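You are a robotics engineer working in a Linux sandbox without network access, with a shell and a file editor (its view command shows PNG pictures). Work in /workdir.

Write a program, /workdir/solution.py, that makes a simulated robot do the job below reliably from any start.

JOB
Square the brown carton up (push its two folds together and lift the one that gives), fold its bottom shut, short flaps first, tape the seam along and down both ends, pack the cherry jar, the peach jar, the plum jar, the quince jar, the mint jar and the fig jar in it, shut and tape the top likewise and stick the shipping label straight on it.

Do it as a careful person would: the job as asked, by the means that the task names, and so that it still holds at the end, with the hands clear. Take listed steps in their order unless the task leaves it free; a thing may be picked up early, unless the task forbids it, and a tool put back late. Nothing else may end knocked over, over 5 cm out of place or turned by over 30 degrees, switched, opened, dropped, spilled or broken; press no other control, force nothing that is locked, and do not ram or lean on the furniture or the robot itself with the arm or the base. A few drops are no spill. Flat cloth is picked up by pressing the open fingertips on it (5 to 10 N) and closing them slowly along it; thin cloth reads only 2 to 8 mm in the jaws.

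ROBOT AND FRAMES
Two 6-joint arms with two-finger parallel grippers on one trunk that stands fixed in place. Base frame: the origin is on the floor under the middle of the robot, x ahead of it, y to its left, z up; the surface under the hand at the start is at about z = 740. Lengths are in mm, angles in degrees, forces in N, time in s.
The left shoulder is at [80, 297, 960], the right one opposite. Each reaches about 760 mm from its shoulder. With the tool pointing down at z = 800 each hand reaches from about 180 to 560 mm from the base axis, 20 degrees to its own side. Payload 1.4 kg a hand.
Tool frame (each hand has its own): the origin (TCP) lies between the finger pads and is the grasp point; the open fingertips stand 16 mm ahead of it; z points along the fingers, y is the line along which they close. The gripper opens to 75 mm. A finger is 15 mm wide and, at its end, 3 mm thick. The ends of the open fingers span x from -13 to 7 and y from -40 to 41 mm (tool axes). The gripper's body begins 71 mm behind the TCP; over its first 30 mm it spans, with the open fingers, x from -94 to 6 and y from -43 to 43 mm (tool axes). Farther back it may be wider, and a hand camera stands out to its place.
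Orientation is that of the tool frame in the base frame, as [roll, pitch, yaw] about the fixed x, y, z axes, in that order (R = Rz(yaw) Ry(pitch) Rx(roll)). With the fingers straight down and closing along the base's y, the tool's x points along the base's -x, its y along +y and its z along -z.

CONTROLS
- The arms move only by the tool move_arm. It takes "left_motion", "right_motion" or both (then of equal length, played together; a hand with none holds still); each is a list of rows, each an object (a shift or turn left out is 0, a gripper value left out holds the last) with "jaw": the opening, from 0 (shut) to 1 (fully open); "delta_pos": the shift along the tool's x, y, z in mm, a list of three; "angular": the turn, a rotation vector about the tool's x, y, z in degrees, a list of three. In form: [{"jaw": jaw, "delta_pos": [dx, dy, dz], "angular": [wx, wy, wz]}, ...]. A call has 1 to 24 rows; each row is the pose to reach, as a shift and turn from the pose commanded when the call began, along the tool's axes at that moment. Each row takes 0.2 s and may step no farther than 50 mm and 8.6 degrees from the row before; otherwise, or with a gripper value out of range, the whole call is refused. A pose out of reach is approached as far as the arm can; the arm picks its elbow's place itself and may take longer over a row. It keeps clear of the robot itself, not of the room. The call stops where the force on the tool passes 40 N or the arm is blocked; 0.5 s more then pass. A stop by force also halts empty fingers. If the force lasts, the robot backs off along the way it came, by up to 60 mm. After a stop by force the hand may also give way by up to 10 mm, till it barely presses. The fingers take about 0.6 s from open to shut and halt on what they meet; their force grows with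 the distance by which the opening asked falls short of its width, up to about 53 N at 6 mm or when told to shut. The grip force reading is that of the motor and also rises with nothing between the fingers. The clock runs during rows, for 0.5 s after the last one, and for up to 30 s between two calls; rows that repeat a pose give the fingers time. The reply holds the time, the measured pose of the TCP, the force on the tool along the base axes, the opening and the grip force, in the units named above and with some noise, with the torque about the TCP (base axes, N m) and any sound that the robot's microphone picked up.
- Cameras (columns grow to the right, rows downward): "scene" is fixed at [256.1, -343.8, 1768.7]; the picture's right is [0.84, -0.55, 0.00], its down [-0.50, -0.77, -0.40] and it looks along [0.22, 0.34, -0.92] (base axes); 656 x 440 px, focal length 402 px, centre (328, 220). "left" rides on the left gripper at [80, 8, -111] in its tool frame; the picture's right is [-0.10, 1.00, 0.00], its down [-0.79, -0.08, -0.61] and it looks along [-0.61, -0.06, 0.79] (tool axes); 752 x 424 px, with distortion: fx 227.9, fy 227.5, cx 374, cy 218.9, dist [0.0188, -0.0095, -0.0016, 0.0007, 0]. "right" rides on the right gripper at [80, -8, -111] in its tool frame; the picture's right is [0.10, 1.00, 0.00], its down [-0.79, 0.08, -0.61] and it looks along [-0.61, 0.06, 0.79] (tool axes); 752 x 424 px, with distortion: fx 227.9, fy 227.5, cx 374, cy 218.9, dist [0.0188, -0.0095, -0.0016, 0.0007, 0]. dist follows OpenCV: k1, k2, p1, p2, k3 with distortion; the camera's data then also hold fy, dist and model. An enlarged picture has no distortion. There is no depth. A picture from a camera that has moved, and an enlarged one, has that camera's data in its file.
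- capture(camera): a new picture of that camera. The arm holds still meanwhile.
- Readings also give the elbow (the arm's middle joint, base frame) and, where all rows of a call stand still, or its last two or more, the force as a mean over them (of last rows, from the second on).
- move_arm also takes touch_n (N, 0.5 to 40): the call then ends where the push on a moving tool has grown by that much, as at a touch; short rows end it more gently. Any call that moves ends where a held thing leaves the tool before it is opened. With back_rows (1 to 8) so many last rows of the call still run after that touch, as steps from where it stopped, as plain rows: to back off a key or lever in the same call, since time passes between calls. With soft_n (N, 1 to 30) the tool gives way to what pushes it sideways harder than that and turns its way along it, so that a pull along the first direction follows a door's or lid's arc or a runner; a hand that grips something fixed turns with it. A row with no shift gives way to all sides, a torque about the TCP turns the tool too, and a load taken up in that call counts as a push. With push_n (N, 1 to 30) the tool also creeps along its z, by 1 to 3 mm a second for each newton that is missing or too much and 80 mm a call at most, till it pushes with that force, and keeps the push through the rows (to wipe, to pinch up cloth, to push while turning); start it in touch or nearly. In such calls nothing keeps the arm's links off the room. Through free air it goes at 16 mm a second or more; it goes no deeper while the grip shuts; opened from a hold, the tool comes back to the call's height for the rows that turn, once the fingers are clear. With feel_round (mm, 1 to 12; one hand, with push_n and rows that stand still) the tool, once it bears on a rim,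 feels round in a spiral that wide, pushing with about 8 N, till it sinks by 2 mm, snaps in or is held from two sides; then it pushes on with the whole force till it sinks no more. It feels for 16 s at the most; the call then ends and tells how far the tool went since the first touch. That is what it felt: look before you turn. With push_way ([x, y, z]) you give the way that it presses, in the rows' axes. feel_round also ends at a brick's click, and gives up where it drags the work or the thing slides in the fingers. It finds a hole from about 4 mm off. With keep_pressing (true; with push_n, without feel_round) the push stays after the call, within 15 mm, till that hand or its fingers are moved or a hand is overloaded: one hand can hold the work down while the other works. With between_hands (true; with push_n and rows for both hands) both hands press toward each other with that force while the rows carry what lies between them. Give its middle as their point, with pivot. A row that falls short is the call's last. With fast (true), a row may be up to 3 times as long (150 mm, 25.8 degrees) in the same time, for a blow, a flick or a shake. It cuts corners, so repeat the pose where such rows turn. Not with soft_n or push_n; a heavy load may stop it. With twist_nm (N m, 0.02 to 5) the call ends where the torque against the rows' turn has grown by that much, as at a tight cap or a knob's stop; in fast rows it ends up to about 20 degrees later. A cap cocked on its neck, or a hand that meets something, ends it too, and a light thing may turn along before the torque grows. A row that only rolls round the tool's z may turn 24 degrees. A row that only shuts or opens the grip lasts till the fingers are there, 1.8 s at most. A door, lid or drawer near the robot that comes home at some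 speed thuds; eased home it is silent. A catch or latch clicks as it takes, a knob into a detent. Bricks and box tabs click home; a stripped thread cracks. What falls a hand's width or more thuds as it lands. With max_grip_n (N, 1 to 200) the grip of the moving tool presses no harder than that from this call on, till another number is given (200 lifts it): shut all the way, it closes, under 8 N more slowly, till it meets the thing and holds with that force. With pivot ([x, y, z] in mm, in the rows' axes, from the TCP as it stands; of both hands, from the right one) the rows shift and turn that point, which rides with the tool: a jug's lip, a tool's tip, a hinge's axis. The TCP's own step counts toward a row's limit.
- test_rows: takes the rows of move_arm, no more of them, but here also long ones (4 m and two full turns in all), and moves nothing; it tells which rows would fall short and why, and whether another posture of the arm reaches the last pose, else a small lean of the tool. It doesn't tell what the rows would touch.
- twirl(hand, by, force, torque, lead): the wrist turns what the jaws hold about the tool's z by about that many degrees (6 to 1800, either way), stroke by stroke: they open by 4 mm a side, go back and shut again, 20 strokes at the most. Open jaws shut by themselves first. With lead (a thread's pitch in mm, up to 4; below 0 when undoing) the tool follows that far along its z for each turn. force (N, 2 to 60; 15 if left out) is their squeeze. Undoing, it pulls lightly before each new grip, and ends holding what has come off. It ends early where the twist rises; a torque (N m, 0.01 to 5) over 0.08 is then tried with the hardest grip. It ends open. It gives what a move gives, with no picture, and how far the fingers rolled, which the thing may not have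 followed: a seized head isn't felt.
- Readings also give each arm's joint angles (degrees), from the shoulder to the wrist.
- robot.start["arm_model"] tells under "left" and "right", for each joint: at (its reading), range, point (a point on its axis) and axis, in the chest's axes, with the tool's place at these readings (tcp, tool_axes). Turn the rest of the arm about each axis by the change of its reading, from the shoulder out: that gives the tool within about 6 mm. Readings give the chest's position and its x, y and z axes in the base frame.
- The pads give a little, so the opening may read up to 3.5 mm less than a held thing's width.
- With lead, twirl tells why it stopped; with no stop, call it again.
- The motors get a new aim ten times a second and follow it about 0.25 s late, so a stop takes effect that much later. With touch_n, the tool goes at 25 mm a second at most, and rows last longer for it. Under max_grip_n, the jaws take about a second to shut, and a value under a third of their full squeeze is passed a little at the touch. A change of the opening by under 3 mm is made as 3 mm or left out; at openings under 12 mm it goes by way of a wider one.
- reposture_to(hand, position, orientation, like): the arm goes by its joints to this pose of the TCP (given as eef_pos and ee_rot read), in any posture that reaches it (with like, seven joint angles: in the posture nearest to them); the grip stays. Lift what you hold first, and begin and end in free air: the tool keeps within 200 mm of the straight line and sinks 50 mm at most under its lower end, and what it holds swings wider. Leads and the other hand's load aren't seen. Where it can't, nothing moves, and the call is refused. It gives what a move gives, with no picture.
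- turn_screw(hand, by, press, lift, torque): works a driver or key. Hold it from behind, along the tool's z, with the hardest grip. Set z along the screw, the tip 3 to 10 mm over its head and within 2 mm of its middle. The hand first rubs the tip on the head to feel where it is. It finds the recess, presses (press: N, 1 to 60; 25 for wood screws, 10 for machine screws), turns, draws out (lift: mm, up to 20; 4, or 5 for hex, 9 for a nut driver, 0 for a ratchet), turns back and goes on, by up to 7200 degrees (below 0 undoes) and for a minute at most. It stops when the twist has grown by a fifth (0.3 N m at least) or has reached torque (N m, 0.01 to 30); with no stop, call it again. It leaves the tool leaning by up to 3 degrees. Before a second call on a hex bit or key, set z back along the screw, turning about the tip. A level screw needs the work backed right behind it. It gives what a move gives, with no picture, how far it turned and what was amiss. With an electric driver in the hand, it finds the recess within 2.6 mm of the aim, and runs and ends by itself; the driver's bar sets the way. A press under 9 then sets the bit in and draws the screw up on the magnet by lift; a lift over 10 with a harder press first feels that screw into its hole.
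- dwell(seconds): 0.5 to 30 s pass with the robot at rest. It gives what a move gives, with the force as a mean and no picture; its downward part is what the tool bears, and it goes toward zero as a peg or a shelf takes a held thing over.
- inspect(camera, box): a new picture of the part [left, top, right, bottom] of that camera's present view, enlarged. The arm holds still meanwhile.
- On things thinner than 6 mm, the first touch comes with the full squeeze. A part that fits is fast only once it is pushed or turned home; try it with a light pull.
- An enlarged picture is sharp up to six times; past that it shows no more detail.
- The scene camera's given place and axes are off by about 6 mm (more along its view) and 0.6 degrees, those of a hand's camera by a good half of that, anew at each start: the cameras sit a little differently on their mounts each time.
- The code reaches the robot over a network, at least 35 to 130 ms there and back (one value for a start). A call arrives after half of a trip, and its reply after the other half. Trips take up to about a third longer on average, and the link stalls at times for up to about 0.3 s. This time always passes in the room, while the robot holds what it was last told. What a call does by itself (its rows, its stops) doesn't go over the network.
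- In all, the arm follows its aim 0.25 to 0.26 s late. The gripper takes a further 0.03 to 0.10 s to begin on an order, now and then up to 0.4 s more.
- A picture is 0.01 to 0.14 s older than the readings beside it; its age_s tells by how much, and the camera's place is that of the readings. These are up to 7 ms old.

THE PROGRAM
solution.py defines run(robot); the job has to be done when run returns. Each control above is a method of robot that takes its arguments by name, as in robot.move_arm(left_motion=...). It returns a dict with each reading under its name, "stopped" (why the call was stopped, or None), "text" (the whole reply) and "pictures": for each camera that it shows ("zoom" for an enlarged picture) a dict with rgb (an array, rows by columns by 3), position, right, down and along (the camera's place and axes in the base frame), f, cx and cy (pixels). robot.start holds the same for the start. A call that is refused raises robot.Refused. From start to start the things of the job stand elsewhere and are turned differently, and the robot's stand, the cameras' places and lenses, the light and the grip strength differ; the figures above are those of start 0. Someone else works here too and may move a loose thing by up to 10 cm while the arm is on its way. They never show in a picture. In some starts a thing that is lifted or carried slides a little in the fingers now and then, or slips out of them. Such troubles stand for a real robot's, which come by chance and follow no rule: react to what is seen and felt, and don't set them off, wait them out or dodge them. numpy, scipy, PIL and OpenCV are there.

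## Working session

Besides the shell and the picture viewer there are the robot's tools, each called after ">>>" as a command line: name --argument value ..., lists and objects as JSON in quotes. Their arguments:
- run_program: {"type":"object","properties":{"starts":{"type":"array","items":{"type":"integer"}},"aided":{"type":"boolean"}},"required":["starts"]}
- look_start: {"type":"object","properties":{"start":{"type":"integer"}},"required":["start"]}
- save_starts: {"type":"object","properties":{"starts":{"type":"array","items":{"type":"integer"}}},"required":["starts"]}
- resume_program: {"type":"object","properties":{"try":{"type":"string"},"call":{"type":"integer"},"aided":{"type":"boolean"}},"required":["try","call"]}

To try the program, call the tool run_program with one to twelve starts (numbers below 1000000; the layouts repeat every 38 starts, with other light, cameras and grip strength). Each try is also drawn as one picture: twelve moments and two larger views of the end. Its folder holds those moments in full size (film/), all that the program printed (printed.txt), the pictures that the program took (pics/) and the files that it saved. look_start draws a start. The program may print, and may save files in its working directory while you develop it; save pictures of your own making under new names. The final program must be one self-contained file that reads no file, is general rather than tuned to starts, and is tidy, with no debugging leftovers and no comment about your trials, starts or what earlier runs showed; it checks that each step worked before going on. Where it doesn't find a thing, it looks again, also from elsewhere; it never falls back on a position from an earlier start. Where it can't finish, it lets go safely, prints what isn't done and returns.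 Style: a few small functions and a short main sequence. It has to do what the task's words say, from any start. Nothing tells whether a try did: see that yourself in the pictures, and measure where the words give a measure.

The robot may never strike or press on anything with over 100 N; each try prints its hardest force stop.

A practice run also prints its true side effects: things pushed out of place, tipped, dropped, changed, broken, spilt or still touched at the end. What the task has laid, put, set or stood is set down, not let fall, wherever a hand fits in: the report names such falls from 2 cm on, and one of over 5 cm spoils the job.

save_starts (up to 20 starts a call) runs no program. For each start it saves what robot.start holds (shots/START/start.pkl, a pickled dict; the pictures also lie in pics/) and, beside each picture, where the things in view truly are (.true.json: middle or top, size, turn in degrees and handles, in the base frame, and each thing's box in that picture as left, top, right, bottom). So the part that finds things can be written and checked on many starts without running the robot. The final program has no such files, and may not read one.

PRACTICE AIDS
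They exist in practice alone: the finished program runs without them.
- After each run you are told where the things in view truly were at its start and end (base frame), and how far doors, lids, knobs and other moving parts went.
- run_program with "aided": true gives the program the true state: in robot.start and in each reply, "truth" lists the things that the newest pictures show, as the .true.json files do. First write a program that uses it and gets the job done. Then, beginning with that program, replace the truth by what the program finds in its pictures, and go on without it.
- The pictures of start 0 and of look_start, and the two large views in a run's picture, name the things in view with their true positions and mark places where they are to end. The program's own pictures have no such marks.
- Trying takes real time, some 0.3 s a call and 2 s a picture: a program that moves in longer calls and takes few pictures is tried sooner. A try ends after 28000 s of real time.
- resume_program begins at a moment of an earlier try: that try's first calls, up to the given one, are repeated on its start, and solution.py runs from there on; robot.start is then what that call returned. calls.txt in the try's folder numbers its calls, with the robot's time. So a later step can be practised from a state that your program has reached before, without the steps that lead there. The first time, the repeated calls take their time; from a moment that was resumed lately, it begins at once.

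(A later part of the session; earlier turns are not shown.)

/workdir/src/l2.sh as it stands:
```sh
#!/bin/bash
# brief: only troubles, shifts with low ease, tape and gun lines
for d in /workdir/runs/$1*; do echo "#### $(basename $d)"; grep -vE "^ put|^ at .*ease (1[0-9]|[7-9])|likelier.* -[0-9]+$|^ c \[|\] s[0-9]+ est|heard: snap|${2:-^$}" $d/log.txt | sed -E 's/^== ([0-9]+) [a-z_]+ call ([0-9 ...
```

>>> run_program --starts '[7,15,18,19,22,36,20,25]' --aided true

```text
start 7: the program ran to its end; ended at 431 s after 205 calls; force stops 0; side effects: post carton right bottom is still touched; picture: runs/107_start7/film.png
truly, at the start (base frame, mm): brown carton middle [443.0, 69.0, 742.0], turned -88.0 degrees; cherry jar middle [330.0, 224.0, 770.0], turned 34.0 degrees; brown carton inside top [403.0, 68.0, 818.0], turned -88.0 degrees; peach jar middle [481.0, 487.0, 770.0], turned -6.0 degrees; plum jar middle [356.0, 324.0, 770.0], turned 22.0 degrees; quince jar middle [528.0, 405.0, 770.0], turned 143.0 degrees; mint jar middle [319.0, 437.0, 770.0], turned -148.0 degrees; fig jar middle [552.0, 218.0, 770.0], turned 137.0 degrees; shipping label middle [534.0, -477.0, 815.0], turned -74.0 degrees; brown carton front bottom flap middle [359.0, 66.0, 742.0], turned to 0.0 degrees (shut 90.0, open 0.0); brown carton left bottom flap middle [361.0, 101.0, 748.0], turned to 0.0 degrees (shut 90.0, open 0.0); brown carton back bottom flap middle [365.0, -84.0, 751.0], turned to 0.0 degrees (shut 90.0, open 0.0); brown carton left wall middle [441.0, 104.0, 748.0], turned to 2.0 degrees (shut 90.0, open 0.0); brown carton back wall middle [449.0, -80.0, 751.0], turned to 178.0 degrees (shut 90.0, open 0.0); brown carton left top flap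 middle [521.0, 108.0, 748.0], turned to 0.0 degrees (shut 90.0, open 0.0); brown carton front top flap middle [527.0, 73.0, 742.0], turned to 0.0 degrees (shut 90.0, open 0.0)
truly, at the end (base frame, mm): brown carton middle [482.0, 88.0, 861.0], turned 97.0 degrees; cherry jar middle [363.0, 591.0, 770.0], turned 173.0 degrees; brown carton inside top [405.0, 78.0, 901.0], turned 97.0 degrees; peach jar middle [481.0, 487.0, 770.0], turned -6.0 degrees; quince jar middle [304.0, 543.0, 770.0], turned -136.0 degrees; mint jar middle [319.0, 437.0, 770.0], turned -148.0 degrees; fig jar middle [423.0, 542.0, 770.0], turned -161.0 degrees; shipping label middle [534.0, -477.0, 815.0], turned -74.0 degrees; brown carton right bottom flap middle [392.0, 188.0, 941.0], turned to 1.8 degrees (shut 90.0, open 0.0); brown carton left bottom flap middle [419.0, -33.0, 941.0], turned to -0.0 degrees (shut 90.0, open 0.0); brown carton right wall middle [392.0, 189.0, 861.0], turned to 90.1 degrees (shut 90.0, open 0.0); brown carton left wall middle [419.0, -33.0, 861.0], turned to 90.1 degrees (shut 90.0, open 0.0); brown carton front bottom flap middle [482.0, 88.0, 945.0], turned to 0.1 degrees (shut 90.0, open 0.0); brown carton back bottom flap middle [323.0, 67.0, 945.0], turned to -9.9 degrees (shut 90.0, open 0.0); brown carton right top flap middle [392.0, 189.0, 782.0], turned to 0.0 degrees (shut 90.0, open 0.0); brown carton back wall middle [329.0, 68.0, 861.0], turned to 89.9 degrees (shut 90.0, open 0.0)
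truly, parts that move: brown carton front bottom flap turns from 90 (shut) to 0 (open) degrees: 0 at the start, 0 to 0.1 on the way, 0.1 at the end; brown carton left bottom flap turns from 90 (shut) to 0 (open) degrees: 0 at the start, 0 to 0 on the way, -0 at the end; brown carton back bottom flap turns from 90 (shut) to 0 (open) degrees: 0 at the start, -43.2 to 0.6 on the way, -9.9 at the end; brown carton left wall turns from 90 (shut) to 0 (open) degrees: 2 at the start, 2 to 135 on the way, 90.1 at the end; brown carton back wall turns from 90 (shut) to 0 (open) degrees: 178 at the start, 45 to 178 on the way, 89.9 at the end; brown carton left top flap turns from 90 (shut) to 0 (open) degrees: 0 at the start, -0.8 to 0.4 on the way, -0.8 at the end; brown carton front top flap turns from 90 (shut) to 0 (open) degrees: 0 at the start, 0 to 1.3 on the way, 1.3 at the end; brown carton right bottom flap turns from 90 (shut) to 0 (open) degrees: -0 at the start, -0.1 to 1.8 on the way, 1.8 at the end

start 15: the program ran to its end; ended at 495 s after 242 calls; force stops 0; side effects: post carton right bottom is still touched; picture: runs/107_start15/film.png
truly, at the start (base frame, mm): brown carton middle [404.0, 42.0, 742.0], turned -84.0 degrees; cherry jar middle [593.0, 381.0, 770.0], turned 110.0 degrees; brown carton inside top [365.0, 38.0, 818.0], turned -84.0 degrees; peach jar middle [570.0, 285.0, 770.0], turned -22.0 degrees; plum jar middle [393.0, 305.0, 770.0], turned -81.0 degrees; quince jar middle [348.0, 219.0, 770.0], turned 65.0 degrees; mint jar middle [695.0, 333.0, 770.0], turned 49.0 degrees; fig jar middle [499.0, 450.0, 770.0], turned 166.0 degrees; shipping label middle [567.0, -471.0, 815.0], turned -93.0 degrees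; brown carton front bottom flap middle [321.0, 34.0, 742.0], turned to 0.0 degrees (shut 90.0, open 0.0); brown carton left bottom flap middle [321.0, 69.0, 748.0], turned to 0.0 degrees (shut 90.0, open 0.0); brown carton back bottom flap middle [336.0, -115.0, 751.0], turned to 0.0 degrees (shut 90.0, open 0.0); brown carton left wall middle [400.0, 77.0, 748.0], turned to 2.0 degrees (shut 90.0, open 0.0); brown carton back wall middle [419.0, -107.0, 751.0], turned to 178.0 degrees (shut 90.0, open 0.0); brown carton left top flap middle [480.0, 85.0, 748.0], turned to 0.0 degrees (shut 90.0, open 0.0); brown carton front top flap middle [487.0, 51.0, 742.0], turned to 0.0 degrees (shut 90.0, open 0.0)
truly, at the end (base frame, mm): brown carton middle [497.0, 37.0, 861.0], turned 93.0 degrees; cherry jar middle [406.0, 551.0, 770.0], turned 61.0 degrees; brown carton inside top [420.0, 33.0, 901.0], turned 93.0 degrees; peach jar middle [437.0, 401.0, 770.0], turned 12.0 degrees; plum jar middle [334.0, 550.0, 770.0], turned -68.0 degrees; quince jar middle [349.0, 402.0, 770.0], turned 164.0 degrees; mint jar middle [407.0, 469.0, 770.0], turned 126.0 degrees; fig jar middle [489.0, 339.0, 770.0], turned 93.0 degrees; shipping label middle [567.0, -471.0, 815.0], turned -93.0 degrees; brown carton right bottom flap middle [414.0, 143.0, 941.0], turned to 0.6 degrees (shut 90.0, open 0.0); brown carton left bottom flap middle [426.0, -80.0, 941.0], turned to 0.1 degrees (shut 90.0, open 0.0); brown carton right wall middle [414.0, 144.0, 861.0], turned to 90.4 degrees (shut 90.0, open 0.0); brown carton left wall middle [426.0, -80.0, 861.0], turned to 90.4 degrees (shut 90.0, open 0.0); brown carton front bottom flap middle [497.0, 37.0, 945.0], turned to 0.0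 degrees (shut 90.0, open 0.0); brown carton back bottom flap middle [338.0, 27.0, 945.0], turned to -9.1 degrees (shut 90.0, open 0.0); brown carton right top flap middle [414.0, 143.0, 782.0], turned to 0.5 degrees (shut 90.0, open 0.0)
truly, parts that move: brown carton front bottom flap turns from 90 (shut) to 0 (open) degrees: 0 at the start, 0 to 0 on the way, 0 at the end; brown carton left bottom flap turns from 90 (shut) to 0 (open) degrees: 0 at the start, 0 to 0.2 on the way, 0.1 at the end; brown carton back bottom flap turns from 90 (shut) to 0 (open) degrees: 0 at the start, -42 to 0.6 on the way, -9.1 at the end; brown carton left wall turns from 90 (shut) to 0 (open) degrees: 2 at the start, 2 to 135 on the way, 90.4 at the end; brown carton back wall turns from 90 (shut) to 0 (open) degrees: 178 at the start, 45 to 178 on the way, 89.4 at the end; brown carton left top flap turns from 90 (shut) to 0 (open) degrees: 0 at the start, -0.9 to 0.4 on the way, -0.9 at the end; brown carton front top flap turns from 90 (shut) to 0 (open) degrees: 0 at the start, 0 to 2.9 on the way, 1.2 at the end; brown carton back top flap turns from 90 (shut) to 0 (open) degrees: 0 at the start, -3.7 to 1 on the way, 1 at the end

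start 18: the program ran to its end; ended at 414 s after 203 calls; force stops 0; side effects: post carton left bottom is still touched; picture: runs/107_start18/film.png
truly, at the start (base frame, mm): brown carton middle [390.0, 160.0, 742.0], turned -90.0 degrees; cherry jar middle [403.0, 326.0, 770.0], turned -178.0 degrees; brown carton inside top [350.0, 160.0, 818.0], turned -90.0 degrees; peach jar middle [448.0, 518.0, 770.0], turned -76.0 degrees; plum jar middle [218.0, 285.0, 770.0], turned 2.0 degrees; quince jar middle [574.0, 468.0, 770.0], turned 13.0 degrees; mint jar middle [346.0, 539.0, 770.0], turned 162.0 degrees; fig jar middle [596.0, 334.0, 770.0], turned -74.0 degrees; shipping label middle [475.0, -340.0, 815.0], turned -90.0 degrees; brown carton back bottom flap middle [306.0, 10.0, 751.0], turned to 0.0 degrees (shut 90.0, open 0.0); brown carton back wall middle [390.0, 10.0, 751.0], turned to 178.0 degrees (shut 90.0, open 0.0); brown carton left bottom flap middle [310.0, 195.0, 748.0], turned to 0.0 degrees (shut 90.0, open 0.0); brown carton front bottom flap middle [306.0, 160.0, 742.0], turned to 0.0 degrees (shut 90.0, open 0.0); brown carton left wall middle [390.0, 195.0, 748.0], turned to 2.0 degrees (shut 90.0, open 0.0); brown carton back top flap middle [474.0, 10.0, 751.0], turned to 0.0 degrees (shut 90.0, open 0.0); red tape gun middle [399.0, -196.0, 769.0], turned 10.0 degrees
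truly, at the end (base frame, mm): brown carton middle [463.0, 72.0, 861.0], turned 98.0 degrees; cherry jar middle [403.0, 326.0, 770.0], turned -178.0 degrees; brown carton inside top [387.0, 62.0, 901.0], turned 98.0 degrees; peach jar middle [448.0, 518.0, 770.0], turned -76.0 degrees; plum jar middle [257.0, 515.0, 770.0], turned -169.0 degrees; quince jar middle [302.0, 584.0, 770.0], turned -31.0 degrees; mint jar middle [346.0, 539.0, 770.0], turned 162.0 degrees; fig jar middle [466.0, 434.0, 770.0], turned -120.0 degrees; shipping label middle [475.0, -340.0, 815.0], turned -90.0 degrees; brown carton left bottom flap middle [402.0, -47.0, 941.0], turned to 0.2 degrees (shut 90.0, open 0.0); brown carton right bottom flap middle [372.0, 174.0, 941.0], turned to 0.9 degrees (shut 90.0, open 0.0); brown carton left wall middle [402.0, -47.0, 861.0], turned to 88.3 degrees (shut 90.0, open 0.0); brown carton right wall middle [371.0, 175.0, 861.0], turned to 88.3 degrees (shut 90.0, open 0.0); brown carton front bottom flap middle [463.0, 72.0, 945.0], turned to 0.1 degrees (shut 90.0, open 0.0); brown carton back bottom flap middle [304.0, 54.0, 945.0], turned to -9.9 degrees (shut 90.0, open 0.0); brown carton right top flap middle [371.0, 175.0, 782.0], turned to -0.3 degrees (shut 90.0, open 0.0)
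truly, parts that move: brown carton back bottom flap turns from 90 (shut) to 0 (open) degrees: 0 at the start, -42.7 to 0.6 on the way, -9.9 at the end; brown carton back wall turns from 90 (shut) to 0 (open) degrees: 178 at the start, 45 to 178 on the way, 91.7 at the end; brown carton left bottom flap turns from 90 (shut) to 0 (open) degrees: 0 at the start, 0 to 0.2 on the way, 0.2 at the end; brown carton front bottom flap turns from 90 (shut) to 0 (open) degrees: 0 at the start, 0 to 0.1 on the way, 0.1 at the end; brown carton left wall turns from 90 (shut) to 0 (open) degrees: 2 at the start, 2 to 135 on the way, 88.3 at the end; brown carton back top flap turns from 90 (shut) to 0 (open) degrees: 0 at the start, -4.1 to 0 on the way, -1.1 at the end; brown carton left top flap turns from 90 (shut) to 0 (open) degrees: 0 at the start, -0.8 to 0.5 on the way, 0.4 at the end; brown carton front top flap turns from 90 (shut) to 0 (open) degrees: 0 at the start, -0.1 to 3.4 on the way, 1.4 at the end

start 19: the program ran to its end; ended at 476 s after 229 calls; force stops 0; side effects: none; picture: runs/107_start19/film.png
truly, at the start (base frame, mm): brown carton middle [326.0, 8.0, 742.0], turned -56.0 degrees; cherry jar middle [320.0, 257.0, 770.0], turned -24.0 degrees; brown carton inside top [294.0, -15.0, 818.0], turned -56.0 degrees; peach jar middle [448.0, 304.0, 770.0], turned 121.0 degrees; plum jar middle [228.0, 360.0, 770.0], turned 112.0 degrees; quince jar middle [373.0, 386.0, 770.0], turned -76.0 degrees; mint jar middle [442.0, 208.0, 770.0], turned -79.0 degrees; fig jar middle [562.0, 304.0, 770.0], turned -13.0 degrees; shipping label middle [357.0, -545.0, 815.0], turned -66.0 degrees; brown carton left bottom flap middle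 [240.0, -8.0, 748.0], turned to 0.0 degrees (shut 90.0, open 0.0); brown carton front bottom flap middle [257.0, -39.0, 742.0], turned to 0.0 degrees (shut 90.0, open 0.0); brown carton left wall middle [307.0, 37.0, 748.0], turned to 2.0 degrees (shut 90.0, open 0.0); brown carton back bottom flap middle [340.0, -164.0, 751.0], turned to 0.0 degrees (shut 90.0, open 0.0); brown carton back wall middle [410.0, -117.0, 751.0], turned to 178.0 degrees (shut 90.0, open 0.0); brown carton left top flap middle [373.0, 81.0, 748.0], turned to 0.0 degrees (shut 90.0, open 0.0); brown carton front top flap middle [396.0, 54.0, 742.0], turned to 0.0 degrees (shut 90.0, open 0.0)
truly, at the end (base frame, mm): brown carton middle [449.0, -27.0, 861.0], turned 90.0 degrees; brown carton inside top [372.0, -27.0, 901.0], turned 90.0 degrees; plum jar middle [291.0, 456.0, 770.0], turned -81.0 degrees; quince jar middle [373.0, 386.0, 770.0], turned -76.0 degrees; shipping label middle [357.0, -545.0, 815.0], turned -66.0 degrees; brown carton right bottom flap middle [371.0, 84.0, 941.0], turned to -0.0 degrees (shut 90.0, open 0.0); brown carton left bottom flap middle [372.0, -140.0, 941.0], turned to 0.8 degrees (shut 90.0, open 0.0); brown carton right wall middle [371.0, 84.0, 861.0], turned to 91.1 degrees (shut 90.0, open 0.0); brown carton left wall middle [372.0, -140.0, 861.0], turned to 91.1 degrees (shut 90.0, open 0.0); brown carton front bottom flap middle [449.0, -27.0, 945.0], turned to 0.1 degrees (shut 90.0, open 0.0); brown carton back bottom flap middle [289.0, -30.0, 945.0], turned to -9.3 degrees (shut 90.0, open 0.0); brown carton right top flap middle [371.0, 83.0, 782.0], turned to 0.7 degrees (shut 90.0, open 0.0); brown carton left top flap middle [372.0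, -140.0, 782.0], turned to -0.3 degrees (shut 90.0, open 0.0); brown carton back wall middle [295.0, -30.0, 861.0], turned to 88.9 degrees (shut 90.0, open 0.0); brown carton front top flap middle [448.0, -27.0, 778.0], turned to 0.3 degrees (shut 90.0, open 0.0); brown carton back top flap middle [296.0, -30.0, 778.0], turned to 1.3 degrees (shut 90.0, open 0.0)
truly, parts that move: brown carton left bottom flap turns from 90 (shut) to 0 (open) degrees: 0 at the start, 0 to 0.8 on the way, 0.8 at the end; brown carton front bottom flap turns from 90 (shut) to 0 (open) degrees: 0 at the start, 0 to 0.1 on the way, 0.1 at the end; brown carton left wall turns from 90 (shut) to 0 (open) degrees: 2 at the start, 2 to 135 on the way, 91.1 at the end; brown carton back bottom flap turns from 90 (shut) to 0 (open) degrees: 0 at the start, -43 to 0.8 on the way, -9.3 at the end; brown carton back wall turns from 90 (shut) to 0 (open) degrees: 178 at the start, 45 to 178 on the way, 88.9 at the end; brown carton left top flap turns from 90 (shut) to 0 (open) degrees: 0 at the start, -0.3 to 0.5 on the way, -0.3 at the end; brown carton front top flap turns from 90 (shut) to 0 (open) degrees: 0 at the start, -0.1 to 1.8 on the way, 0.3 at the end; brown carton back top flap turns from 90 (shut) to 0 (open) degrees: 0 at the start, -6 to 1.3 on the way, 1.3 at the end

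start 22: the program ran to its end; ended at 586 s after 277 calls; force stops 0; side effects: post carton right bottom is still touched; picture: runs/107_start22/film.png
truly, at the start (base frame, mm): brown carton middle [340.0, 10.0, 742.0], turned -90.0 degrees; cherry jar middle [418.0, 389.0, 770.0], turned -39.0 degrees; brown carton inside top [300.0, 10.0, 818.0], turned -90.0 degrees; peach jar middle [244.0, 246.0, 770.0], turned -80.0 degrees; plum jar middle [536.0, 202.0, 770.0], turned -174.0 degrees; quince jar middle [280.0, 325.0, 770.0], turned -24.0 degrees; mint jar middle [446.0, 301.0, 770.0], turned 9.0 degrees; fig jar middle [514.0, -36.0, 770.0], turned -65.0 degrees; shipping label middle [425.0, -490.0, 815.0], turned -90.0 degrees; brown carton back bottom flap middle [256.0, -140.0, 751.0], turned to 0.0 degrees (shut 90.0, open 0.0); brown carton front bottom flap middle [256.0, 10.0, 742.0], turned to 0.0 degrees (shut 90.0, open 0.0); brown carton back wall middle [340.0, -140.0, 751.0], turned to 178.0 degrees (shut 90.0, open 0.0); brown carton left bottom flap middle [260.0, 45.0, 748.0], turned to 0.0 degrees (shut 90.0, open 0.0); brown carton left wall middle [340.0, 45.0, 748.0], turned to 2.0 degrees (shut 90.0, open 0.0); brown carton back top flap middle [424.0, -140.0, 751.0], turned to 0.0 degrees (shut 90.0, open 0.0); brown carton front top flap middle [424.0, 10.0, 742.0], turned to 0.0 degrees (shut 90.0, open 0.0)
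truly, at the end (base frame, mm): brown carton middle [476.0, 79.0, 861.0], turned 97.0 degrees; cherry jar middle [418.0, 389.0, 770.0], turned -39.0 degrees; brown carton inside top [400.0, 69.0, 901.0], turned 97.0 degrees; plum jar middle [351.0, 531.0, 770.0], turned -159.0 degrees; quince jar middle [231.0, 367.0, 770.0], turned -33.0 degrees; fig jar middle [423.0, 532.0, 770.0], turned 6.0 degrees; shipping label middle [425.0, -490.0, 815.0], turned -90.0 degrees; brown carton right bottom flap middle [386.0, 182.0, 941.0], turned to 1.3 degrees (shut 90.0, open 0.0); brown carton left bottom flap middle [414.0, -39.0, 941.0], turned to 0.0 degrees (shut 90.0, open 0.0); brown carton right wall middle [386.0, 183.0, 861.0], turned to 87.8 degrees (shut 90.0, open 0.0); brown carton left wall middle [414.0, -39.0, 861.0], turned to 87.8 degrees (shut 90.0, open 0.0); brown carton front bottom flap middle [476.0, 79.0, 945.0], turned to 0.1 degrees (shut 90.0, open 0.0); brown carton back bottom flap middle [317.0, 64.0, 945.0], turned to -9.2 degrees (shut 90.0, open 0.0); brown carton right top flap middle [386.0, 183.0, 782.0], turned to -0.1 degrees (shut 90.0, open 0.0); brown carton back wall middle [323.0, 65.0, 861.0], turned to 92.2 degrees (shut 90.0, open 0.0); brown carton left top flap middle [414.0, -39.0, 782.0], turned to 0.1 degrees (shut 90.0, open 0.0)
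truly, parts that move: brown carton back bottom flap turns from 90 (shut) to 0 (open) degrees: 0 at the start, -42.3 to 0.9 on the way, -9.2 at the end; brown carton front bottom flap turns from 90 (shut) to 0 (open) degrees: 0 at the start, 0 to 0.1 on the way, 0.1 at the end; brown carton back wall turns from 90 (shut) to 0 (open) degrees: 178 at the start, 45 to 178 on the way, 92.2 at the end; brown carton left bottom flap turns from 90 (shut) to 0 (open) degrees: 0 at the start, 0 to 0 on the way, 0 at the end; brown carton left wall turns from 90 (shut) to 0 (open) degrees: 2 at the start, 2 to 135 on the way, 87.8 at the end; brown carton back top flap turns from 90 (shut) to 0 (open) degrees: 0 at the start, -4.7 to 0 on the way, -1.3 at the end; brown carton front top flap turns from 90 (shut) to 0 (open) degrees: 0 at the start, -0.1 to 3.9 on the way, 1.3 at the end; brown carton left top flap turns from 90 (shut) to 0 (open) degrees: 0 at the start, -1.3 to 0.5 on the way, 0.1 at the end

start 36: the program ran to its end; ended at 390 s after 191 calls; force stops 0; side effects: post carton right bottom is still touched; picture: runs/107_start36/film.png
truly, at the start (base frame, mm): cherry jar middle [312.0, 432.0, 770.0], turned -76.0 degrees; brown carton inside top [361.0, 186.0, 818.0], turned -108.0 degrees; peach jar middle [661.0, 442.0, 770.0], turned -49.0 degrees; plum jar middle [404.0, 337.0, 770.0], turned 84.0 degrees; quince jar middle [419.0, 505.0, 770.0], turned 121.0 degrees; mint jar middle [488.0, 421.0, 770.0], turned 19.0 degrees; fig jar middle [568.0, 334.0, 770.0], turned 135.0 degrees; shipping label middle [473.0, -397.0, 815.0], turned -57.0 degrees; brown carton back bottom flap middle [271.0, 58.0, 751.0], turned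 to 0.0 degrees (shut 90.0, open 0.0); brown carton back wall middle [351.0, 31.0, 751.0], turned to 178.0 degrees (shut 90.0, open 0.0); brown carton back top flap middle [430.0, 5.0, 751.0], turned to 0.0 degrees (shut 90.0, open 0.0); brown carton left bottom flap middle [333.0, 232.0, 748.0], turned to 0.0 degrees (shut 90.0, open 0.0); brown carton front bottom flap middle [319.0, 200.0, 742.0], turned to 0.0 degrees (shut 90.0, open 0.0); brown carton left wall middle [409.0, 207.0, 748.0], turned to 2.0 degrees (shut 90.0, open 0.0); brown carton front top flap middle [478.0, 147.0, 742.0], turned to 0.0 degrees (shut 90.0, open 0.0); brown carton left top flap middle [485.0, 181.0, 748.0], turned to 0.0 degrees (shut 90.0, open 0.0)
truly, at the end (base frame, mm): brown carton middle [477.0, 79.0, 861.0], turned 97.0 degrees; cherry jar middle [312.0, 432.0, 770.0], turned -76.0 degrees; brown carton inside top [401.0, 70.0, 901.0], turned 97.0 degrees; peach jar middle [321.0, 552.0, 770.0], turned -101.0 degrees; plum jar middle [404.0, 337.0, 770.0], turned 84.0 degrees; quince jar middle [419.0, 505.0, 770.0], turned 121.0 degrees; mint jar middle [488.0, 421.0, 770.0], turned 19.0 degrees; fig jar middle [387.0, 570.0, 770.0], turned -171.0 degrees; brown carton right bottom flap middle [388.0, 180.0, 941.0], turned to 1.5 degrees (shut 90.0, open 0.0); brown carton left bottom flap middle [415.0, -42.0, 941.0], turned to -0.0 degrees (shut 90.0, open 0.0); brown carton right wall middle [387.0, 180.0, 861.0], turned to 90.0 degrees (shut 90.0, open 0.0); brown carton left wall middle [415.0, -42.0, 861.0], turned to 90.0 degrees (shut 90.0, open 0.0); brown carton front bottom flap middle [477.0, 79.0, 945.0], turned to 0.1 degrees (shut 90.0, open 0.0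); brown carton back bottom flap middle [319.0, 59.0, 945.0], turned to -9.5 degrees (shut 90.0, open 0.0); brown carton right top flap middle [387.0, 180.0, 782.0], turned to 0.1 degrees (shut 90.0, open 0.0); brown carton back wall middle [325.0, 60.0, 861.0], turned to 90.0 degrees (shut 90.0, open 0.0)
truly, parts that move: brown carton back bottom flap turns from 90 (shut) to 0 (open) degrees: 0 at the start, -41.2 to 0 on the way, -9.5 at the end; brown carton back wall turns from 90 (shut) to 0 (open) degrees: 178 at the start, 45 to 178 on the way, 90 at the end; brown carton back top flap turns from 90 (shut) to 0 (open) degrees: 0 at the start, -4.7 to 0 on the way, -1.3 at the end; brown carton left bottom flap turns from 90 (shut) to 0 (open) degrees: 0 at the start, 0 to 0 on the way, -0 at the end; brown carton front bottom flap turns from 90 (shut) to 0 (open) degrees: 0 at the start, 0 to 0.1 on the way, 0.1 at the end; brown carton left wall turns from 90 (shut) to 0 (open) degrees: 2 at the start, 2 to 135 on the way, 90 at the end; brown carton front top flap turns from 90 (shut) to 0 (open) degrees: 0 at the start, 0 to 3.6 on the way, 1.4 at the end; brown carton left top flap turns from 90 (shut) to 0 (open) degrees: 0 at the start, -1.3 to 0 on the way, -0.4 at the end

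start 20: the program ran to its end; ended at 520 s after 243 calls; force stops 0; side effects: none; picture: runs/107_start20/film.png
truly, at the start (base frame, mm): brown carton middle [332.0, 91.0, 742.0], turned -91.0 degrees; cherry jar middle [275.0, 354.0, 770.0], turned -71.0 degrees; brown carton inside top [292.0, 92.0, 818.0], turned -91.0 degrees; peach jar middle [254.0, 262.0, 770.0], turned 62.0 degrees; plum jar middle [521.0, 45.0, 770.0], turned -31.0 degrees; quince jar middle [483.0, 268.0, 770.0], turned -106.0 degrees; mint jar middle [578.0, 239.0, 770.0], turned -171.0 degrees; fig jar middle [507.0, 446.0, 770.0], turned 176.0 degrees; shipping label middle [386.0, -473.0, 815.0], turned -109.0 degrees; brown carton back bottom flap middle [244.0, -57.0, 751.0], turned to 0.0 degrees (shut 90.0, open 0.0); brown carton back wall middle [328.0, -59.0, 751.0], turned to 178.0 degrees (shut 90.0, open 0.0); brown carton front bottom flap middle [248.0, 93.0, 742.0], turned to 0.0 degrees (shut 90.0, open 0.0); brown carton left bottom flap middle [253.0, 128.0, 748.0], turned to 0.0 degrees (shut 90.0, open 0.0); brown carton left wall middle [332.0, 126.0, 748.0], turned to 2.0 degrees (shut 90.0, open 0.0); brown carton back top flap middle [412.0, -61.0, 751.0], turned to 0.0 degrees (shut 90.0, open 0.0); brown carton front top flap middle [415.0, 89.0, 742.0], turned to 0.0 degrees (shut 90.0, open 0.0)
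truly, at the end (base frame, mm): brown carton middle [429.0, -48.0, 861.0], turned 88.0 degrees; brown carton inside top [353.0, -45.0, 901.0], turned 88.0 degrees; peach jar middle [287.0, 545.0, 770.0], turned -176.0 degrees; plum jar middle [404.0, 540.0, 770.0], turned -12.0 degrees; quince jar middle [363.0, 488.0, 770.0], turned -38.0 degrees; mint jar middle [342.0, 597.0, 770.0], turned -153.0 degrees; fig jar middle [456.0, 471.0, 770.0], turned -101.0 degrees; shipping label middle [386.0, -473.0, 815.0], turned -109.0 degrees; brown carton right bottom flap middle [356.0, 65.0, 941.0], turned to 1.1 degrees (shut 90.0, open 0.0); brown carton left bottom flap middle [349.0, -158.0, 941.0], turned to -0.0 degrees (shut 90.0, open 0.0); brown carton right wall middle [356.0, 66.0, 861.0], turned to 90.1 degrees (shut 90.0, open 0.0); brown carton left wall middle [349.0, -158.0, 861.0], turned to 90.1 degrees (shut 90.0, open 0.0); brown carton front bottom flap middle [429.0, -48.0, 945.0], turned to 0.1 degrees (shut 90.0, open 0.0); brown carton back bottom flap middle [269.0, -44.0, 945.0], turned to -9.6 degrees (shut 90.0, open 0.0); brown carton right top flap middle [356.0, 66.0, 782.0], turned to 0.4 degrees (shut 90.0, open 0.0); brown carton left top flap middle [349.0, -158.0, 782.0], turned to -0.6 degrees (shut 90.0, open 0.0)
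truly, parts that move: brown carton back bottom flap turns from 90 (shut) to 0 (open) degrees: 0 at the start, -43.6 to 0.6 on the way, -9.6 at the end; brown carton back wall turns from 90 (shut) to 0 (open) degrees: 178 at the start, 45 to 178 on the way, 89.9 at the end; brown carton front bottom flap turns from 90 (shut) to 0 (open) degrees: 0 at the start, 0 to 0.1 on the way, 0.1 at the end; brown carton left bottom flap turns from 90 (shut) to 0 (open) degrees: 0 at the start, 0 to 0 on the way, -0 at the end; brown carton left wall turns from 90 (shut) to 0 (open) degrees: 2 at the start, 2 to 135 on the way, 90.1 at the end; brown carton back top flap turns from 90 (shut) to 0 (open) degrees: 0 at the start, -6.5 to 1.1 on the way, 1.1 at the end; brown carton front top flap turns from 90 (shut) to 0 (open) degrees: 0 at the start, -0.1 to 0.6 on the way, 0.6 at the end; brown carton left top flap turns from 90 (shut) to 0 (open) degrees: 0 at the start, -0.6 to 0.4 on the way, -0.6 at the end

start 25: the program ran to its end; ended at 430 s after 219 calls; force stops 0; side effects: none; picture: runs/107_start25/film.png
truly, at the start (base frame, mm): cherry jar middle [388.0, 403.0, 770.0], turned 76.0 degrees; brown carton inside top [411.0, 26.0, 818.0], turned -91.0 degrees; peach jar middle [706.0, 317.0, 770.0], turned -146.0 degrees; plum jar middle [603.0, 286.0, 770.0], turned -134.0 degrees; quince jar middle [481.0, 329.0, 770.0], turned 60.0 degrees; mint jar middle [501.0, 202.0, 770.0], turned 89.0 degrees; fig jar middle [418.0, 209.0, 770.0], turned 74.0 degrees; shipping label middle [494.0, -496.0, 815.0], turned -86.0 degrees; brown carton back bottom flap middle [363.0, -122.0, 751.0], turned to 0.0 degrees (shut 90.0, open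 0.0); brown carton front bottom flap middle [366.0, 27.0, 742.0], turned to 0.0 degrees (shut 90.0, open 0.0); brown carton left bottom flap middle [371.0, 62.0, 748.0], turned to 0.0 degrees (shut 90.0, open 0.0); brown carton back wall middle [447.0, -124.0, 751.0], turned to 178.0 degrees (shut 90.0, open 0.0); brown carton left wall middle [451.0, 61.0, 748.0], turned to 2.0 degrees (shut 90.0, open 0.0); brown carton back top flap middle [531.0, -126.0, 751.0], turned to 0.0 degrees (shut 90.0, open 0.0); brown carton front top flap middle [534.0, 24.0, 742.0], turned to 0.0 degrees (shut 90.0, open 0.0); brown carton left top flap middle [531.0, 59.0, 748.0], turned to 0.0 degrees (shut 90.0, open 0.0)
truly, at the end (base frame, mm): brown carton middle [507.0, 35.0, 861.0], turned 93.0 degrees; cherry jar middle [388.0, 403.0, 770.0], turned 76.0 degrees; brown carton inside top [430.0, 31.0, 901.0], turned 93.0 degrees; peach jar middle [418.0, 536.0, 770.0], turned -11.0 degrees; quince jar middle [481.0, 329.0, 770.0], turned 60.0 degrees; shipping label middle [494.0, -496.0, 815.0], turned -86.0 degrees; brown carton right bottom flap middle [424.0, 142.0, 941.0], turned to 1.2 degrees (shut 90.0, open 0.0); brown carton left bottom flap middle [436.0, -81.0, 941.0], turned to 0.0 degrees (shut 90.0, open 0.0); brown carton right wall middle [424.0, 143.0, 861.0], turned to 90.0 degrees (shut 90.0, open 0.0); brown carton left wall middle [436.0, -81.0, 861.0], turned to 90.0 degrees (shut 90.0, open 0.0); brown carton front bottom flap middle [507.0, 35.0, 945.0], turned to 0.1 degrees (shut 90.0, open 0.0); brown carton back bottom flap middle [347.0, 26.0, 945.0], turned to -9.6 degrees (shut 90.0, open 0.0); brown carton right top flap middle [424.0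, 143.0, 782.0], turned to -0.1 degrees (shut 90.0, open 0.0); brown carton back wall middle [353.0, 27.0, 861.0], turned to 90.0 degrees (shut 90.0, open 0.0); brown carton left top flap middle [436.0, -81.0, 782.0], turned to 0.0 degrees (shut 90.0, open 0.0); brown carton front top flap middle [507.0, 35.0, 778.0], turned to 0.1 degrees (shut 90.0, open 0.0)
truly, parts that move: brown carton back bottom flap turns from 90 (shut) to 0 (open) degrees: 0 at the start, -42.1 to 0.6 on the way, -9.6 at the end; brown carton front bottom flap turns from 90 (shut) to 0 (open) degrees: 0 at the start, 0 to 0.1 on the way, 0.1 at the end; brown carton left bottom flap turns from 90 (shut) to 0 (open) degrees: 0 at the start, 0 to 0 on the way, 0 at the end; brown carton back wall turns from 90 (shut) to 0 (open) degrees: 178 at the start, 45 to 178 on the way, 90 at the end; brown carton left wall turns from 90 (shut) to 0 (open) degrees: 2 at the start, 2 to 135 on the way, 90 at the end; brown carton back top flap turns from 90 (shut) to 0 (open) degrees: 0 at the start, -5.8 to 0.8 on the way, 0.8 at the end; brown carton front top flap turns from 90 (shut) to 0 (open) degrees: 0 at the start, 0 to 2.3 on the way, 0.1 at the end; brown carton left top flap turns from 90 (shut) to 0 (open) degrees: 0 at the start, -1 to 0.4 on the way, 0 at the end
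```

```bash
cd /workdir/src; ./l2.sh 107 "^ tape |gun in hand|^ shift.*ease (1[0-9]|[6-9])|^ fold" 220 | cut -c1-260; head -75 ../runs/107_start25/prof.txt | cut -c1-150 | grep -v "^$"; cat fold.py
```

```text
#### 107_start15
=0@0 =1@51 =2@129 =3@142  touch skim 1.7 off -3.7 P -3.0
 touch open_tube 3.0 off -5.0 P -6.0
 touch stand_up 2.1 off -4.1 P -5.0
=4@221 FAILED TypeError("'<' not supported between instances of 'float' and 'NoneType'") fold:1737 < fold:2252 < fold_shorts:1772 < fold_bottom_shorts:1778 < attempt:2094
 [241] | l [409 148 951] off [-0 -0 -1] P[1 -0 -2] w0.0 | r [422 -101 952] off [1 1 0] P[1 2 -4] w0.0
 [242] fail est [415 23 -87 91 -20 0 0 0] sup [0.84, 0.87, 0.83] true [420 32 861] az -87 up -1.00 bbf:-9 lw:90 rw:90
#### 107_start18
=0@0 =1@51 =2@91 =3@102  touch skim 2.9 off -2.9 P -10.0
 touch open_tube -3.5 off -4.5 P -5.0
 touch stand_up 11.4 off -5.4 P -6.0
=4@182 FAILED TypeError("'<' not supported between instances of 'float' and 'NoneType'") fold:1737 < fold:2252 < fold_shorts:1772 < fold_bottom_shorts:1778 < attempt:2094
 [202] | l [373 189 952] off [0 -1 -1] P[1 0 -2] w0.0 | r [408 -56 952] off [0 1 -0] P[1 -0 -1] w0.0
 [203] fail est [390 66 -82 88 -20 0 0 0] sup [0.86, 0.82, 0.8] true [387 64 861] az -83 up -1.00 bbf:-10 lw:88 rw:88
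#### 107_start19
=0@0 =1@51 =2@117 =3@130  at [369 34 43] ease 6
 touch skim 4.1 off -4.1 P -11.0
 touch open_tube 4.3 off -3.3 P -10.0
 touch stand_up 7.3 off -5.3 P -8.0
=4@208 FAILED TypeError("'<' not supported between instances of 'float' and 'NoneType'") fold:1737 < fold:2252 < fold_shorts:1772 < fold_bottom_shorts:1778 < attempt:2094
 [228] | l [365 99 953] off [1 1 0] P[1 -2 -4] w0.0 | r [364 -152 952] off [-0 -0 0] P[1 2 -5] w0.0
 [229] fail est [364 -27 -90 91 -20 0 0 0] sup [0.87, 0.83, 0.9] true [372 -28 861] az -90 up -1.00 bbf:-9 lw:91 rw:91
#### 107_start20
=0@0 =1@51 =2@117 =3@132  shift drag lr [326 15 -2] to [470 200 -10] ease -1
 touch skim 7.7 off -5.7 P -14.0
 touch open_tube 1.6 off -3.6 P -12.0
 touch stand_up 10.8 off -4.8 P -8.0
=4@222 FAILED TypeError("'<' not supported between instances of 'float' and 'NoneType'") fold:1737 < fold:2252 < fold_shorts:1772 < fold_bottom_shorts:1778 < attempt:2094
 [242] | l [355 79 952] off [-0 0 -0] P[1 -0 -1] w0.0 | r [347 -170 953] off [1 0 0] P[1 1 -4] w0.0
 [243] fail est [351 -46 -92 90 -20 0 0 0] sup [0.85, 0.8, 0.8] true [352 -46 861] az -92 up -1.00 bbf:-10 lw:90 rw:90
#### 107_start22
=0@0 =1@51 =2@109 =3@123  shift drag lr [337 -68 0] to [485 220 -18] ease 4
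 touch skim 5.0 off -3.0 P -13.0
TROUBLE 1 the flap is not in the fingers check_flap_held:1625 < open_tube:1641 < square_up:1685
 [183] | l [344 168 797] off [3 -0 -1] P[-10 8 16] w0.0 | r [361 42 786] off [4 4 7] P[-1 -1 0] w0.0
 [184] tr1 est [331 144 55 178 0 0 0 0] sup [0.96, 0.97, 0.96] bw:178 lw:2
 touch skim 5.0 off -3.0 P -11.0
 touch open_tube -0.1 off -4.9 P -8.0
 [234] STOP ["right hand: row 5 (row 5: the arm would meet the robot's body; short by 3.0 mm and 3.0 degrees)"]
 touch stand_up 11.9 off -5.9 P -4.0
=4@256 FAILED TypeError("'<' not supported between instances of 'float' and 'NoneType'") fold:1737 < fold:2252 < fold_shorts:1772 < fold_bottom_shorts:1778 < attempt:2094
 [276] | l [383 192 949] off [0 -0 -3] P[1 1 0] w0.0 | r [417 -54 953] off [1 2 1] P[1 1 -3] w0.0
 [277] fail est [399 69 -82 88 -20 0 0 0] sup [0.86, 0.83, 0.74] true [400 72 861] az -83 up -1.00 bbf:-9 bw:92 lw:88 rw:88
#### 107_start25
=0@0 =1@51 =2@106 =3@117  touch skim 2.0 off -6.0 P -11.0
 touch open_tube -0.8 off -4.2 P -13.0
 touch stand_up 3.6 off -5.6 P -7.0
=4@198 FAILED TypeError("'<' not supported between instances of 'float' and 'NoneType'") fold:1737 < fold:2252 < fold_shorts:1772 < fold_bottom_shorts:1778 < attempt:2094
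 [218] | l [415 149 951] off [1 -2 -1] P[0 1 1] w0.0 | r [429 -96 953] off [0 3 1] P[1 -0 -1] w0.0
 [219] fail est [422 26 -87 90 -20 0 0 0] sup [0.91, 0.88, 0.77] true [430 31 861] az -87 up -1.00 bbf:-10 lw:90 rw:90
#### 107_start36
=0@0 =1@51 =2@77 =3@89  touch skim 2.8 off -4.8 P -10.0
 touch open_tube -0.3 off -4.7 P -5.0
 touch stand_up 3.9 off -5.9 P -6.0
=4@170 FAILED TypeError("'<' not supported between instances of 'float' and 'NoneType'") fold:1737 < fold:2252 < fold_shorts:1772 < fold_bottom_shorts:1778 < attempt:2094
 [190] | l [384 194 950] off [-1 -1 -2] P[1 0 -1] w0.0 | r [419 -52 953] off [2 1 0] P[0 0 -1] w0.0
 [191] fail est [401 71 -83 90 -20 0 0 0] sup [0.9, 0.84, 0.76] true [401 69 861] az -83 up -1.00 bbf:-10 bw:90 lw:90 rbf:2 rw:90
#### 107_start7
=0@0 =1@51 =2@92 =3@105  touch skim 3.9 off -3.9 P -9.0
 touch open_tube -0.6 off -4.4 P -7.0
 touch stand_up 7.8 off -5.8 P -3.0
=4@184 FAILED TypeError("'<' not supported between instances of 'float' and 'NoneType'") fold:1737 < fold:2252 < fold_shorts:1772 < fold_bottom_shorts:1778 < attempt:2094
 [204] | l [379 201 949] off [-0 -1 -3] P[1 0 -1] w0.0 | r [413 -45 953] off [1 1 0] P[1 0 -1] w0.0
 [205] fail est [396 78 -82 91 -20 0 0 0] sup [0.89, 0.89, 0.9] true [406 78 861] az -83 up -1.00 bbf:-10 bw:90 lw:90 rbf:2 rw:90
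wall 416 cpu 70 mem 262136
         16105458 function calls (16038104 primitive calls) in 415.983 seconds
   Ordered by: cumulative time
   List reduced from 741 to 70 due to restriction <70>
   ncalls  tottime  percall  cumtime  percall filename:lineno(function)
        1    0.001    0.001  416.424  416.424 solution.py:2209(run)
        5    0.000    0.000  415.085   83.017 solution.py:2084(attempt)
      219    0.007    0.000  261.813    1.195 solution.py:2119(_c)
      219    0.015    0.000  261.797    1.195 solution.py:273(call)
     1459  259.765    0.178  259.765    0.178 {built-in method select.select}
      167    0.034    0.000  234.637    1.405 solution.py:310(move)
      155    0.006    0.000  219.901    1.419 solution.py:342(go)
        1    0.001    0.001  163.434  163.434 solution.py:1071(survey)
        1    0.000    0.000  117.058  117.058 solution.py:1681(square_up)
      9/7    0.000    0.000  108.478   15.497 solution.py:2180(g)
       31    0.008    0.000   88.384    2.851 solution.py:975(travel)
        1    0.001    0.001   82.905   82.905 solution.py:1282(clear_jars)
        4    0.001    0.000   82.453   20.613 solution.py:1273(move_jar)
        5    0.001    0.000   66.968   13.394 solution.py:1209(put)
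     1634   18.128    0.011   57.022    0.035 solution.py:420(sample)
       24    0.001    0.000   56.971    2.374 solution.py:1064(tour)
        1    0.001    0.001   53.482   53.482 solution.py:1594(hook_flap)
        4    0.003    0.001   53.221   13.305 solution.py:1258(store_jar)
       11    0.049    0.004   47.751    4.341 solution.py:844(likeliest_lid)
        1    0.000    0.000   47.674   47.674 solution.py:853(find_jars)
        1    0.000    0.000   47.596   47.596 solution.py:830(find_fixtures)
       22    5.316    0.242   46.034    2.092 solution.py:761(lid_scores)
        3    0.000    0.000   43.399   14.466 solution.py:832(found)
        1    0.000    0.000   42.563   42.563 solution.py:1628(open_tube)
        2    0.000    0.000   41.503   20.751 solution.py:1477(bring)
       31    1.609    0.052   41.168    1.328 solution.py:481(contrast)
       44    0.008    0.000   38.745    0.881 solution.py:2155(_v)
       44    0.001    0.000   38.737    0.880 solution.py:936(view)
        4    0.003    0.001   35.244    8.811 solution.py:730(likeliest)
        5    0.001    0.000   34.693    6.939 solution.py:1173(take)
     6440   16.038    0.002   31.633    0.005 solution.py:416(project)
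        1    0.000    0.000   26.794   26.794 solution.py:1776(fold_bottom_shorts)
   158816   25.928    0.000   25.928    0.000 {method 'reduce' of 'numpy.ufunc' objects}
        1    0.000    0.000   24.893   24.893 solution.py:1322(park_gun)
   151347   23.577    0.000   24.367    0.000 solution.py:87(at)
        7    0.000    0.000   22.981    3.283 solution.py:2257(_t)
        7    0.001    0.000   22.956    3.279 solution.py:350(touch_down)
      582    0.032    0.000   18.998    0.033 solution.py:985(rated)
       64    0.529    0.008   18.063    0.282 solution.py:540(refine)
        1    0.001    0.001   16.686   16.686 solution.py:1381(drag)
        1    0.000    0.000   15.655   15.655 solution.py:1665(stand_up)
       12    0.002    0.000   15.318    1.277 solution.py:737(pinpoint)
      167    0.057    0.000   15.102    0.090 solution.py:290(rows)
        3    0.000    0.000   14.148    4.716 solution.py:1125(see_carton)
        1    0.000    0.000   13.693   13.693 solution.py:1391(carry)
     1243    0.172    0.000   13.027    0.010 solution.py:256(order)
        7    0.000    0.000   13.020    1.860 solution.py:1637(lift)
      582    0.048    0.000   12.357    0.021 solution.py:968(freedom)
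        4    0.000    0.000   11.576    2.894 solution.py:1140(confirm)
      354    0.506    0.001   11.521    0.033 solution.py:523(edges)
    21725    0.049    0.000   11.442    0.001 {method 'min' of 'numpy.ndarray' objects}
      454    3.683    0.008   11.180    0.025 solution.py:427(tint)
     2798    0.428    0.000   11.145    0.004 solution.py:175(faults)
       13    0.000    0.000   11.120    0.855 solution.py:363(grip)
        1    0.004    0.004   10.552   10.552 solution.py:1581(skim)
      812    0.148    0.000   10.135    0.012 solution.py:810(clearance)
        8    0.000    0.000    8.929    1.116 solution.py:1001(rest)
        1    0.000    0.000    8.769    8.769 solution.py:1770(fold_shorts)
        1    0.000    0.000    8.769    8.769 solution.py:1725(face_flaps)
    19022    1.613    0.000    7.758    0.000 solution.py:124(chain)
     9686    2.092    0.000    7.589    0.001 solution.py:601(distance)


# ---------------------------------------------------------------- folding the flaps

def flap_point(k, bend, off, radius):
    """A point this far off the outer face of flap k when it is bent in."""
    s, c = sincos(bend)
    crease = 111.75 * OUT[k] + 42 * Z if k % 2 else 76.75 * OUT[k] + 46 * Z
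    return crease + radius * (c * Z - s * OUT[k]) + (CARD / 2 + 1 + off) * (c * OUT[k] + s * Z)


def on_short(k, bend, off=0):
    R = rot(Y, OUT[k, 0] * np.interp(bend, (0, 90, 150), (38, 35, 20))) @ frame(-Z, OUT[k])
    return held(flap_point(k, bend, off, 52), R, (np.interp(bend, (0, 60, 130), (-10, -2, 7)), 0, 16))


def on_long(k, bend, off=0, along=-50):
    return held(flap_point(k, bend, off, 57) + along * X, rot(X, -OUT[k, 1] * np.interp(bend, (0, 90), (28, 32))) @ rot(Y, -31) @ DOWN)


def on_first_long(k, bend, off=0):
    return on_long(k, bend, off, -70)


def across_shorts(height, reach=55):
    """The fingers' sloping edge lying level over the gap between the short flaps."""
    s, c = sincos(40)
    return held((-reach, 20, height), frame(-s * X - c * Z, Z), (-10, 0, 16))


SHORTS, LONGS = {LEFT: 3, RIGHT: 1}, {LEFT: 2, RIGHT: 0}
SHORT_NEEDS = [(side, T) for side, k in SHORTS.items() for T in (raised(on_short(k, 0, 18), 30), on_short(k, 0, 18), on_short(k, 60), on_short(k, 135))]
LONG_NEEDS = [(side, on_long(k, bend, off)) for side, k in LONGS.items() for bend, off in ((0, 18), (90, 0))]
FIRST_LONG_NEEDS = [(RIGHT, across_shorts(40)), (RIGHT, across_shorts(130, 30)), (LEFT, on_first_long(0, 0, 18)), (LEFT, on_first_long(0, 90))]


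def face_flaps(cell, F, finger, flaps):
    """Brings each hand's fingertips to its flap (flaps: side to k) as that stands."""
    bends = cell.room.carton.state[4:8]
    for side, k in flaps.items():
        cell.travel(side, raised(F @ finger(k, bends[k], 18), 30), jaw=0)
    confirm(cell)
    cell.move({side: [F @ finger(k, bends[k], off) for off in (15, 0)] for side, k in flaps.items()}, step=10)


def fold(cell, F, finger, flaps, last, first=-90):
    """Folds the flaps in from where they stand, or from the first bend, to the last. Fingertips that trail push harder, and are waited for."""
    arms, ks, state = [cell.arm[side] for side in flaps], np.array(list(flaps.values())), cell.room.carton.state[4:8]
    forces, bend, waits, trailing = np.array([max(norm(arm.push), 3) for arm in arms]), max(state[ks].min(), first), 0, False
    while (bend < last or trailing) and waits < 4:
        bend = min(bend + 10.3 * (not trailing), last)
        s, c = sincos(bend)
        ways = -(c * OUT[ks] + s * Z) @ F[:3, :3].T
        cell.move({side: F @ finger(k, bend) for side, k in flaps.items()}, step=7, push=dict(zip(flaps, forces[:, None] * ways)))
        lags = np.array([arm.behind() @ way for arm, way in zip(arms, ways)])
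        forces, trailing = np.clip(forces + 0.4 * lags, 0, min(7 + bend / 8, 18)), lags.max() > 8 + 2 * waits
        waits += trailing
        state[ks] = np.maximum(state[ks], 0.6 * (bend - 8.5))
    if waits > 3:
        state[ks] = 0
        raise Trouble('a flap jams')


def leave_flaps(cell, F, finger, flaps, bend):
    """Gives the creases time to set, then lets the flaps spring back from this bend."""
    cell.call('dwell', seconds=10)
    rest = 0.64 * (bend - 8.5)
    cell.move({side: [F @ finger(k, b) for b in np.linspace(bend, rest, 4)[1:]] + [F @ finger(k, min(rest - 8, 65), 25)] for side, k in flaps.items()},
              step=12, push=dict.fromkeys(flaps, 0 * Z))
    cell.move({side: raised(cell.goal(side), 50) for side in flaps})
    cell.room.carton.state[4:8][list(flaps.values())] = rest


def check_flaps(cell, flaps, unfolded=0, allowed=-15):
    """Makes sure that these flaps have not sprung back to where they stood; the more so if the carton has slid away."""
    carton, before = cell.room.carton, cell.room.carton.state[:2].copy()
    if likelier(see_carton(cell), carton, flaps, unfolded) + norm(carton.state[:2] - before) > allowed:
        carton.state[4:8][list(flaps)] = unfolded
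        raise Trouble('the flaps do not stay down')


def fold_shorts(cell, F, bend):
    face_flaps(cell, F, on_short, SHORTS)
    fold(cell, F, on_short, SHORTS, bend)
    leave_flaps(cell, F, on_short, SHORTS, bend)


def fold_bottom_shorts(cell):
    """They are pressed far into the empty carton, so that they stay down by themselves."""
    fold_shorts(cell, bring(cell, SHORT_NEEDS), 149)
    check_flaps(cell, (1, 3))


def face_longs(cell):
    """Brings the carton, if that can be, to where it can also be taped, and the hands to its long flaps. Returns its level frame."""
    bring(cell, LONG_NEEDS + TAPE_NEEDS, TAPE_BODY, 4, -np.inf)
    F = bring(cell, LONG_NEEDS, enough=0)
    face_flaps(cell, F, on_long, LONGS)
    return F


def fold_bottom_longs(cell):
    """If they jam, the short flaps have risen into their way, and are pressed in again."""
    carton = cell.room.carton
    if carton.state[5] < 75 and carton.state[[4, 6]].max() < 30:
        fold_bottom_shorts(cell)
    F = face_longs(cell)
    try:
        fold(cell, F, on_long, LONGS, 90)
    except Trouble:
        carton.state[[5, 7]] = 70
        raise
    leave_flaps(cell, F, on_long, LONGS, 90)
    check_flaps(cell, (0, 2))


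def fold_top_shorts(cell):
    """They rise again over the jars, so the right hand holds them down until the first long flap is over them."""
    F, first = bring(cell, SHORT_NEEDS + FIRST_LONG_NEEDS + [(LEFT, raised(pinch(2, 38), height)) for height in (0, 70)]), {LEFT: 0}
    fold_shorts(cell, F, 108)
    check_flaps(cell, (1, 3))
    F = level(cell.room.carton)
    cell.travel(RIGHT, F @ across_shorts(135))
    cell.go(RIGHT, F @ across_shorts(72), step=12)
    cell.arm[RIGHT].spot = vec(-50, 0, -18)
    cell.go(RIGHT, F @ across_shorts(40), step=5, push=-9 * Z)
    face_flaps(cell, F, on_first_long, first)
    fold(cell, F, on_first_long, first, 41)
    cell.go(RIGHT, F @ across_shorts(70), F @ across_shorts(135, 30), push=0 * Z, step=12)
    cell.arm[RIGHT].unload()
    cell.rest(RIGHT)
    fold(cell, F, on_first_long, first, 90, 41)
    leave_flaps(cell, F, on_first_long, first, 90)
    cell.room.carton.state[[5, 7]] = 88
    check_flaps(cell, (0,))


def fold_top_longs(cell):
    """The right hand presses the first one down, and so holds the carton, while the left one folds the second."""
    F = face_longs(cell)
    fold(cell, F, on_long, {RIGHT: 0}, 90)
    cell.go(RIGHT, push=-18 * Z)
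    fold(cell, F, on_long, {LEFT: 2}, 90)
    leave_flaps(cell, F, on_long, LONGS, 90)
    check_flaps(cell, (0, 2))
```

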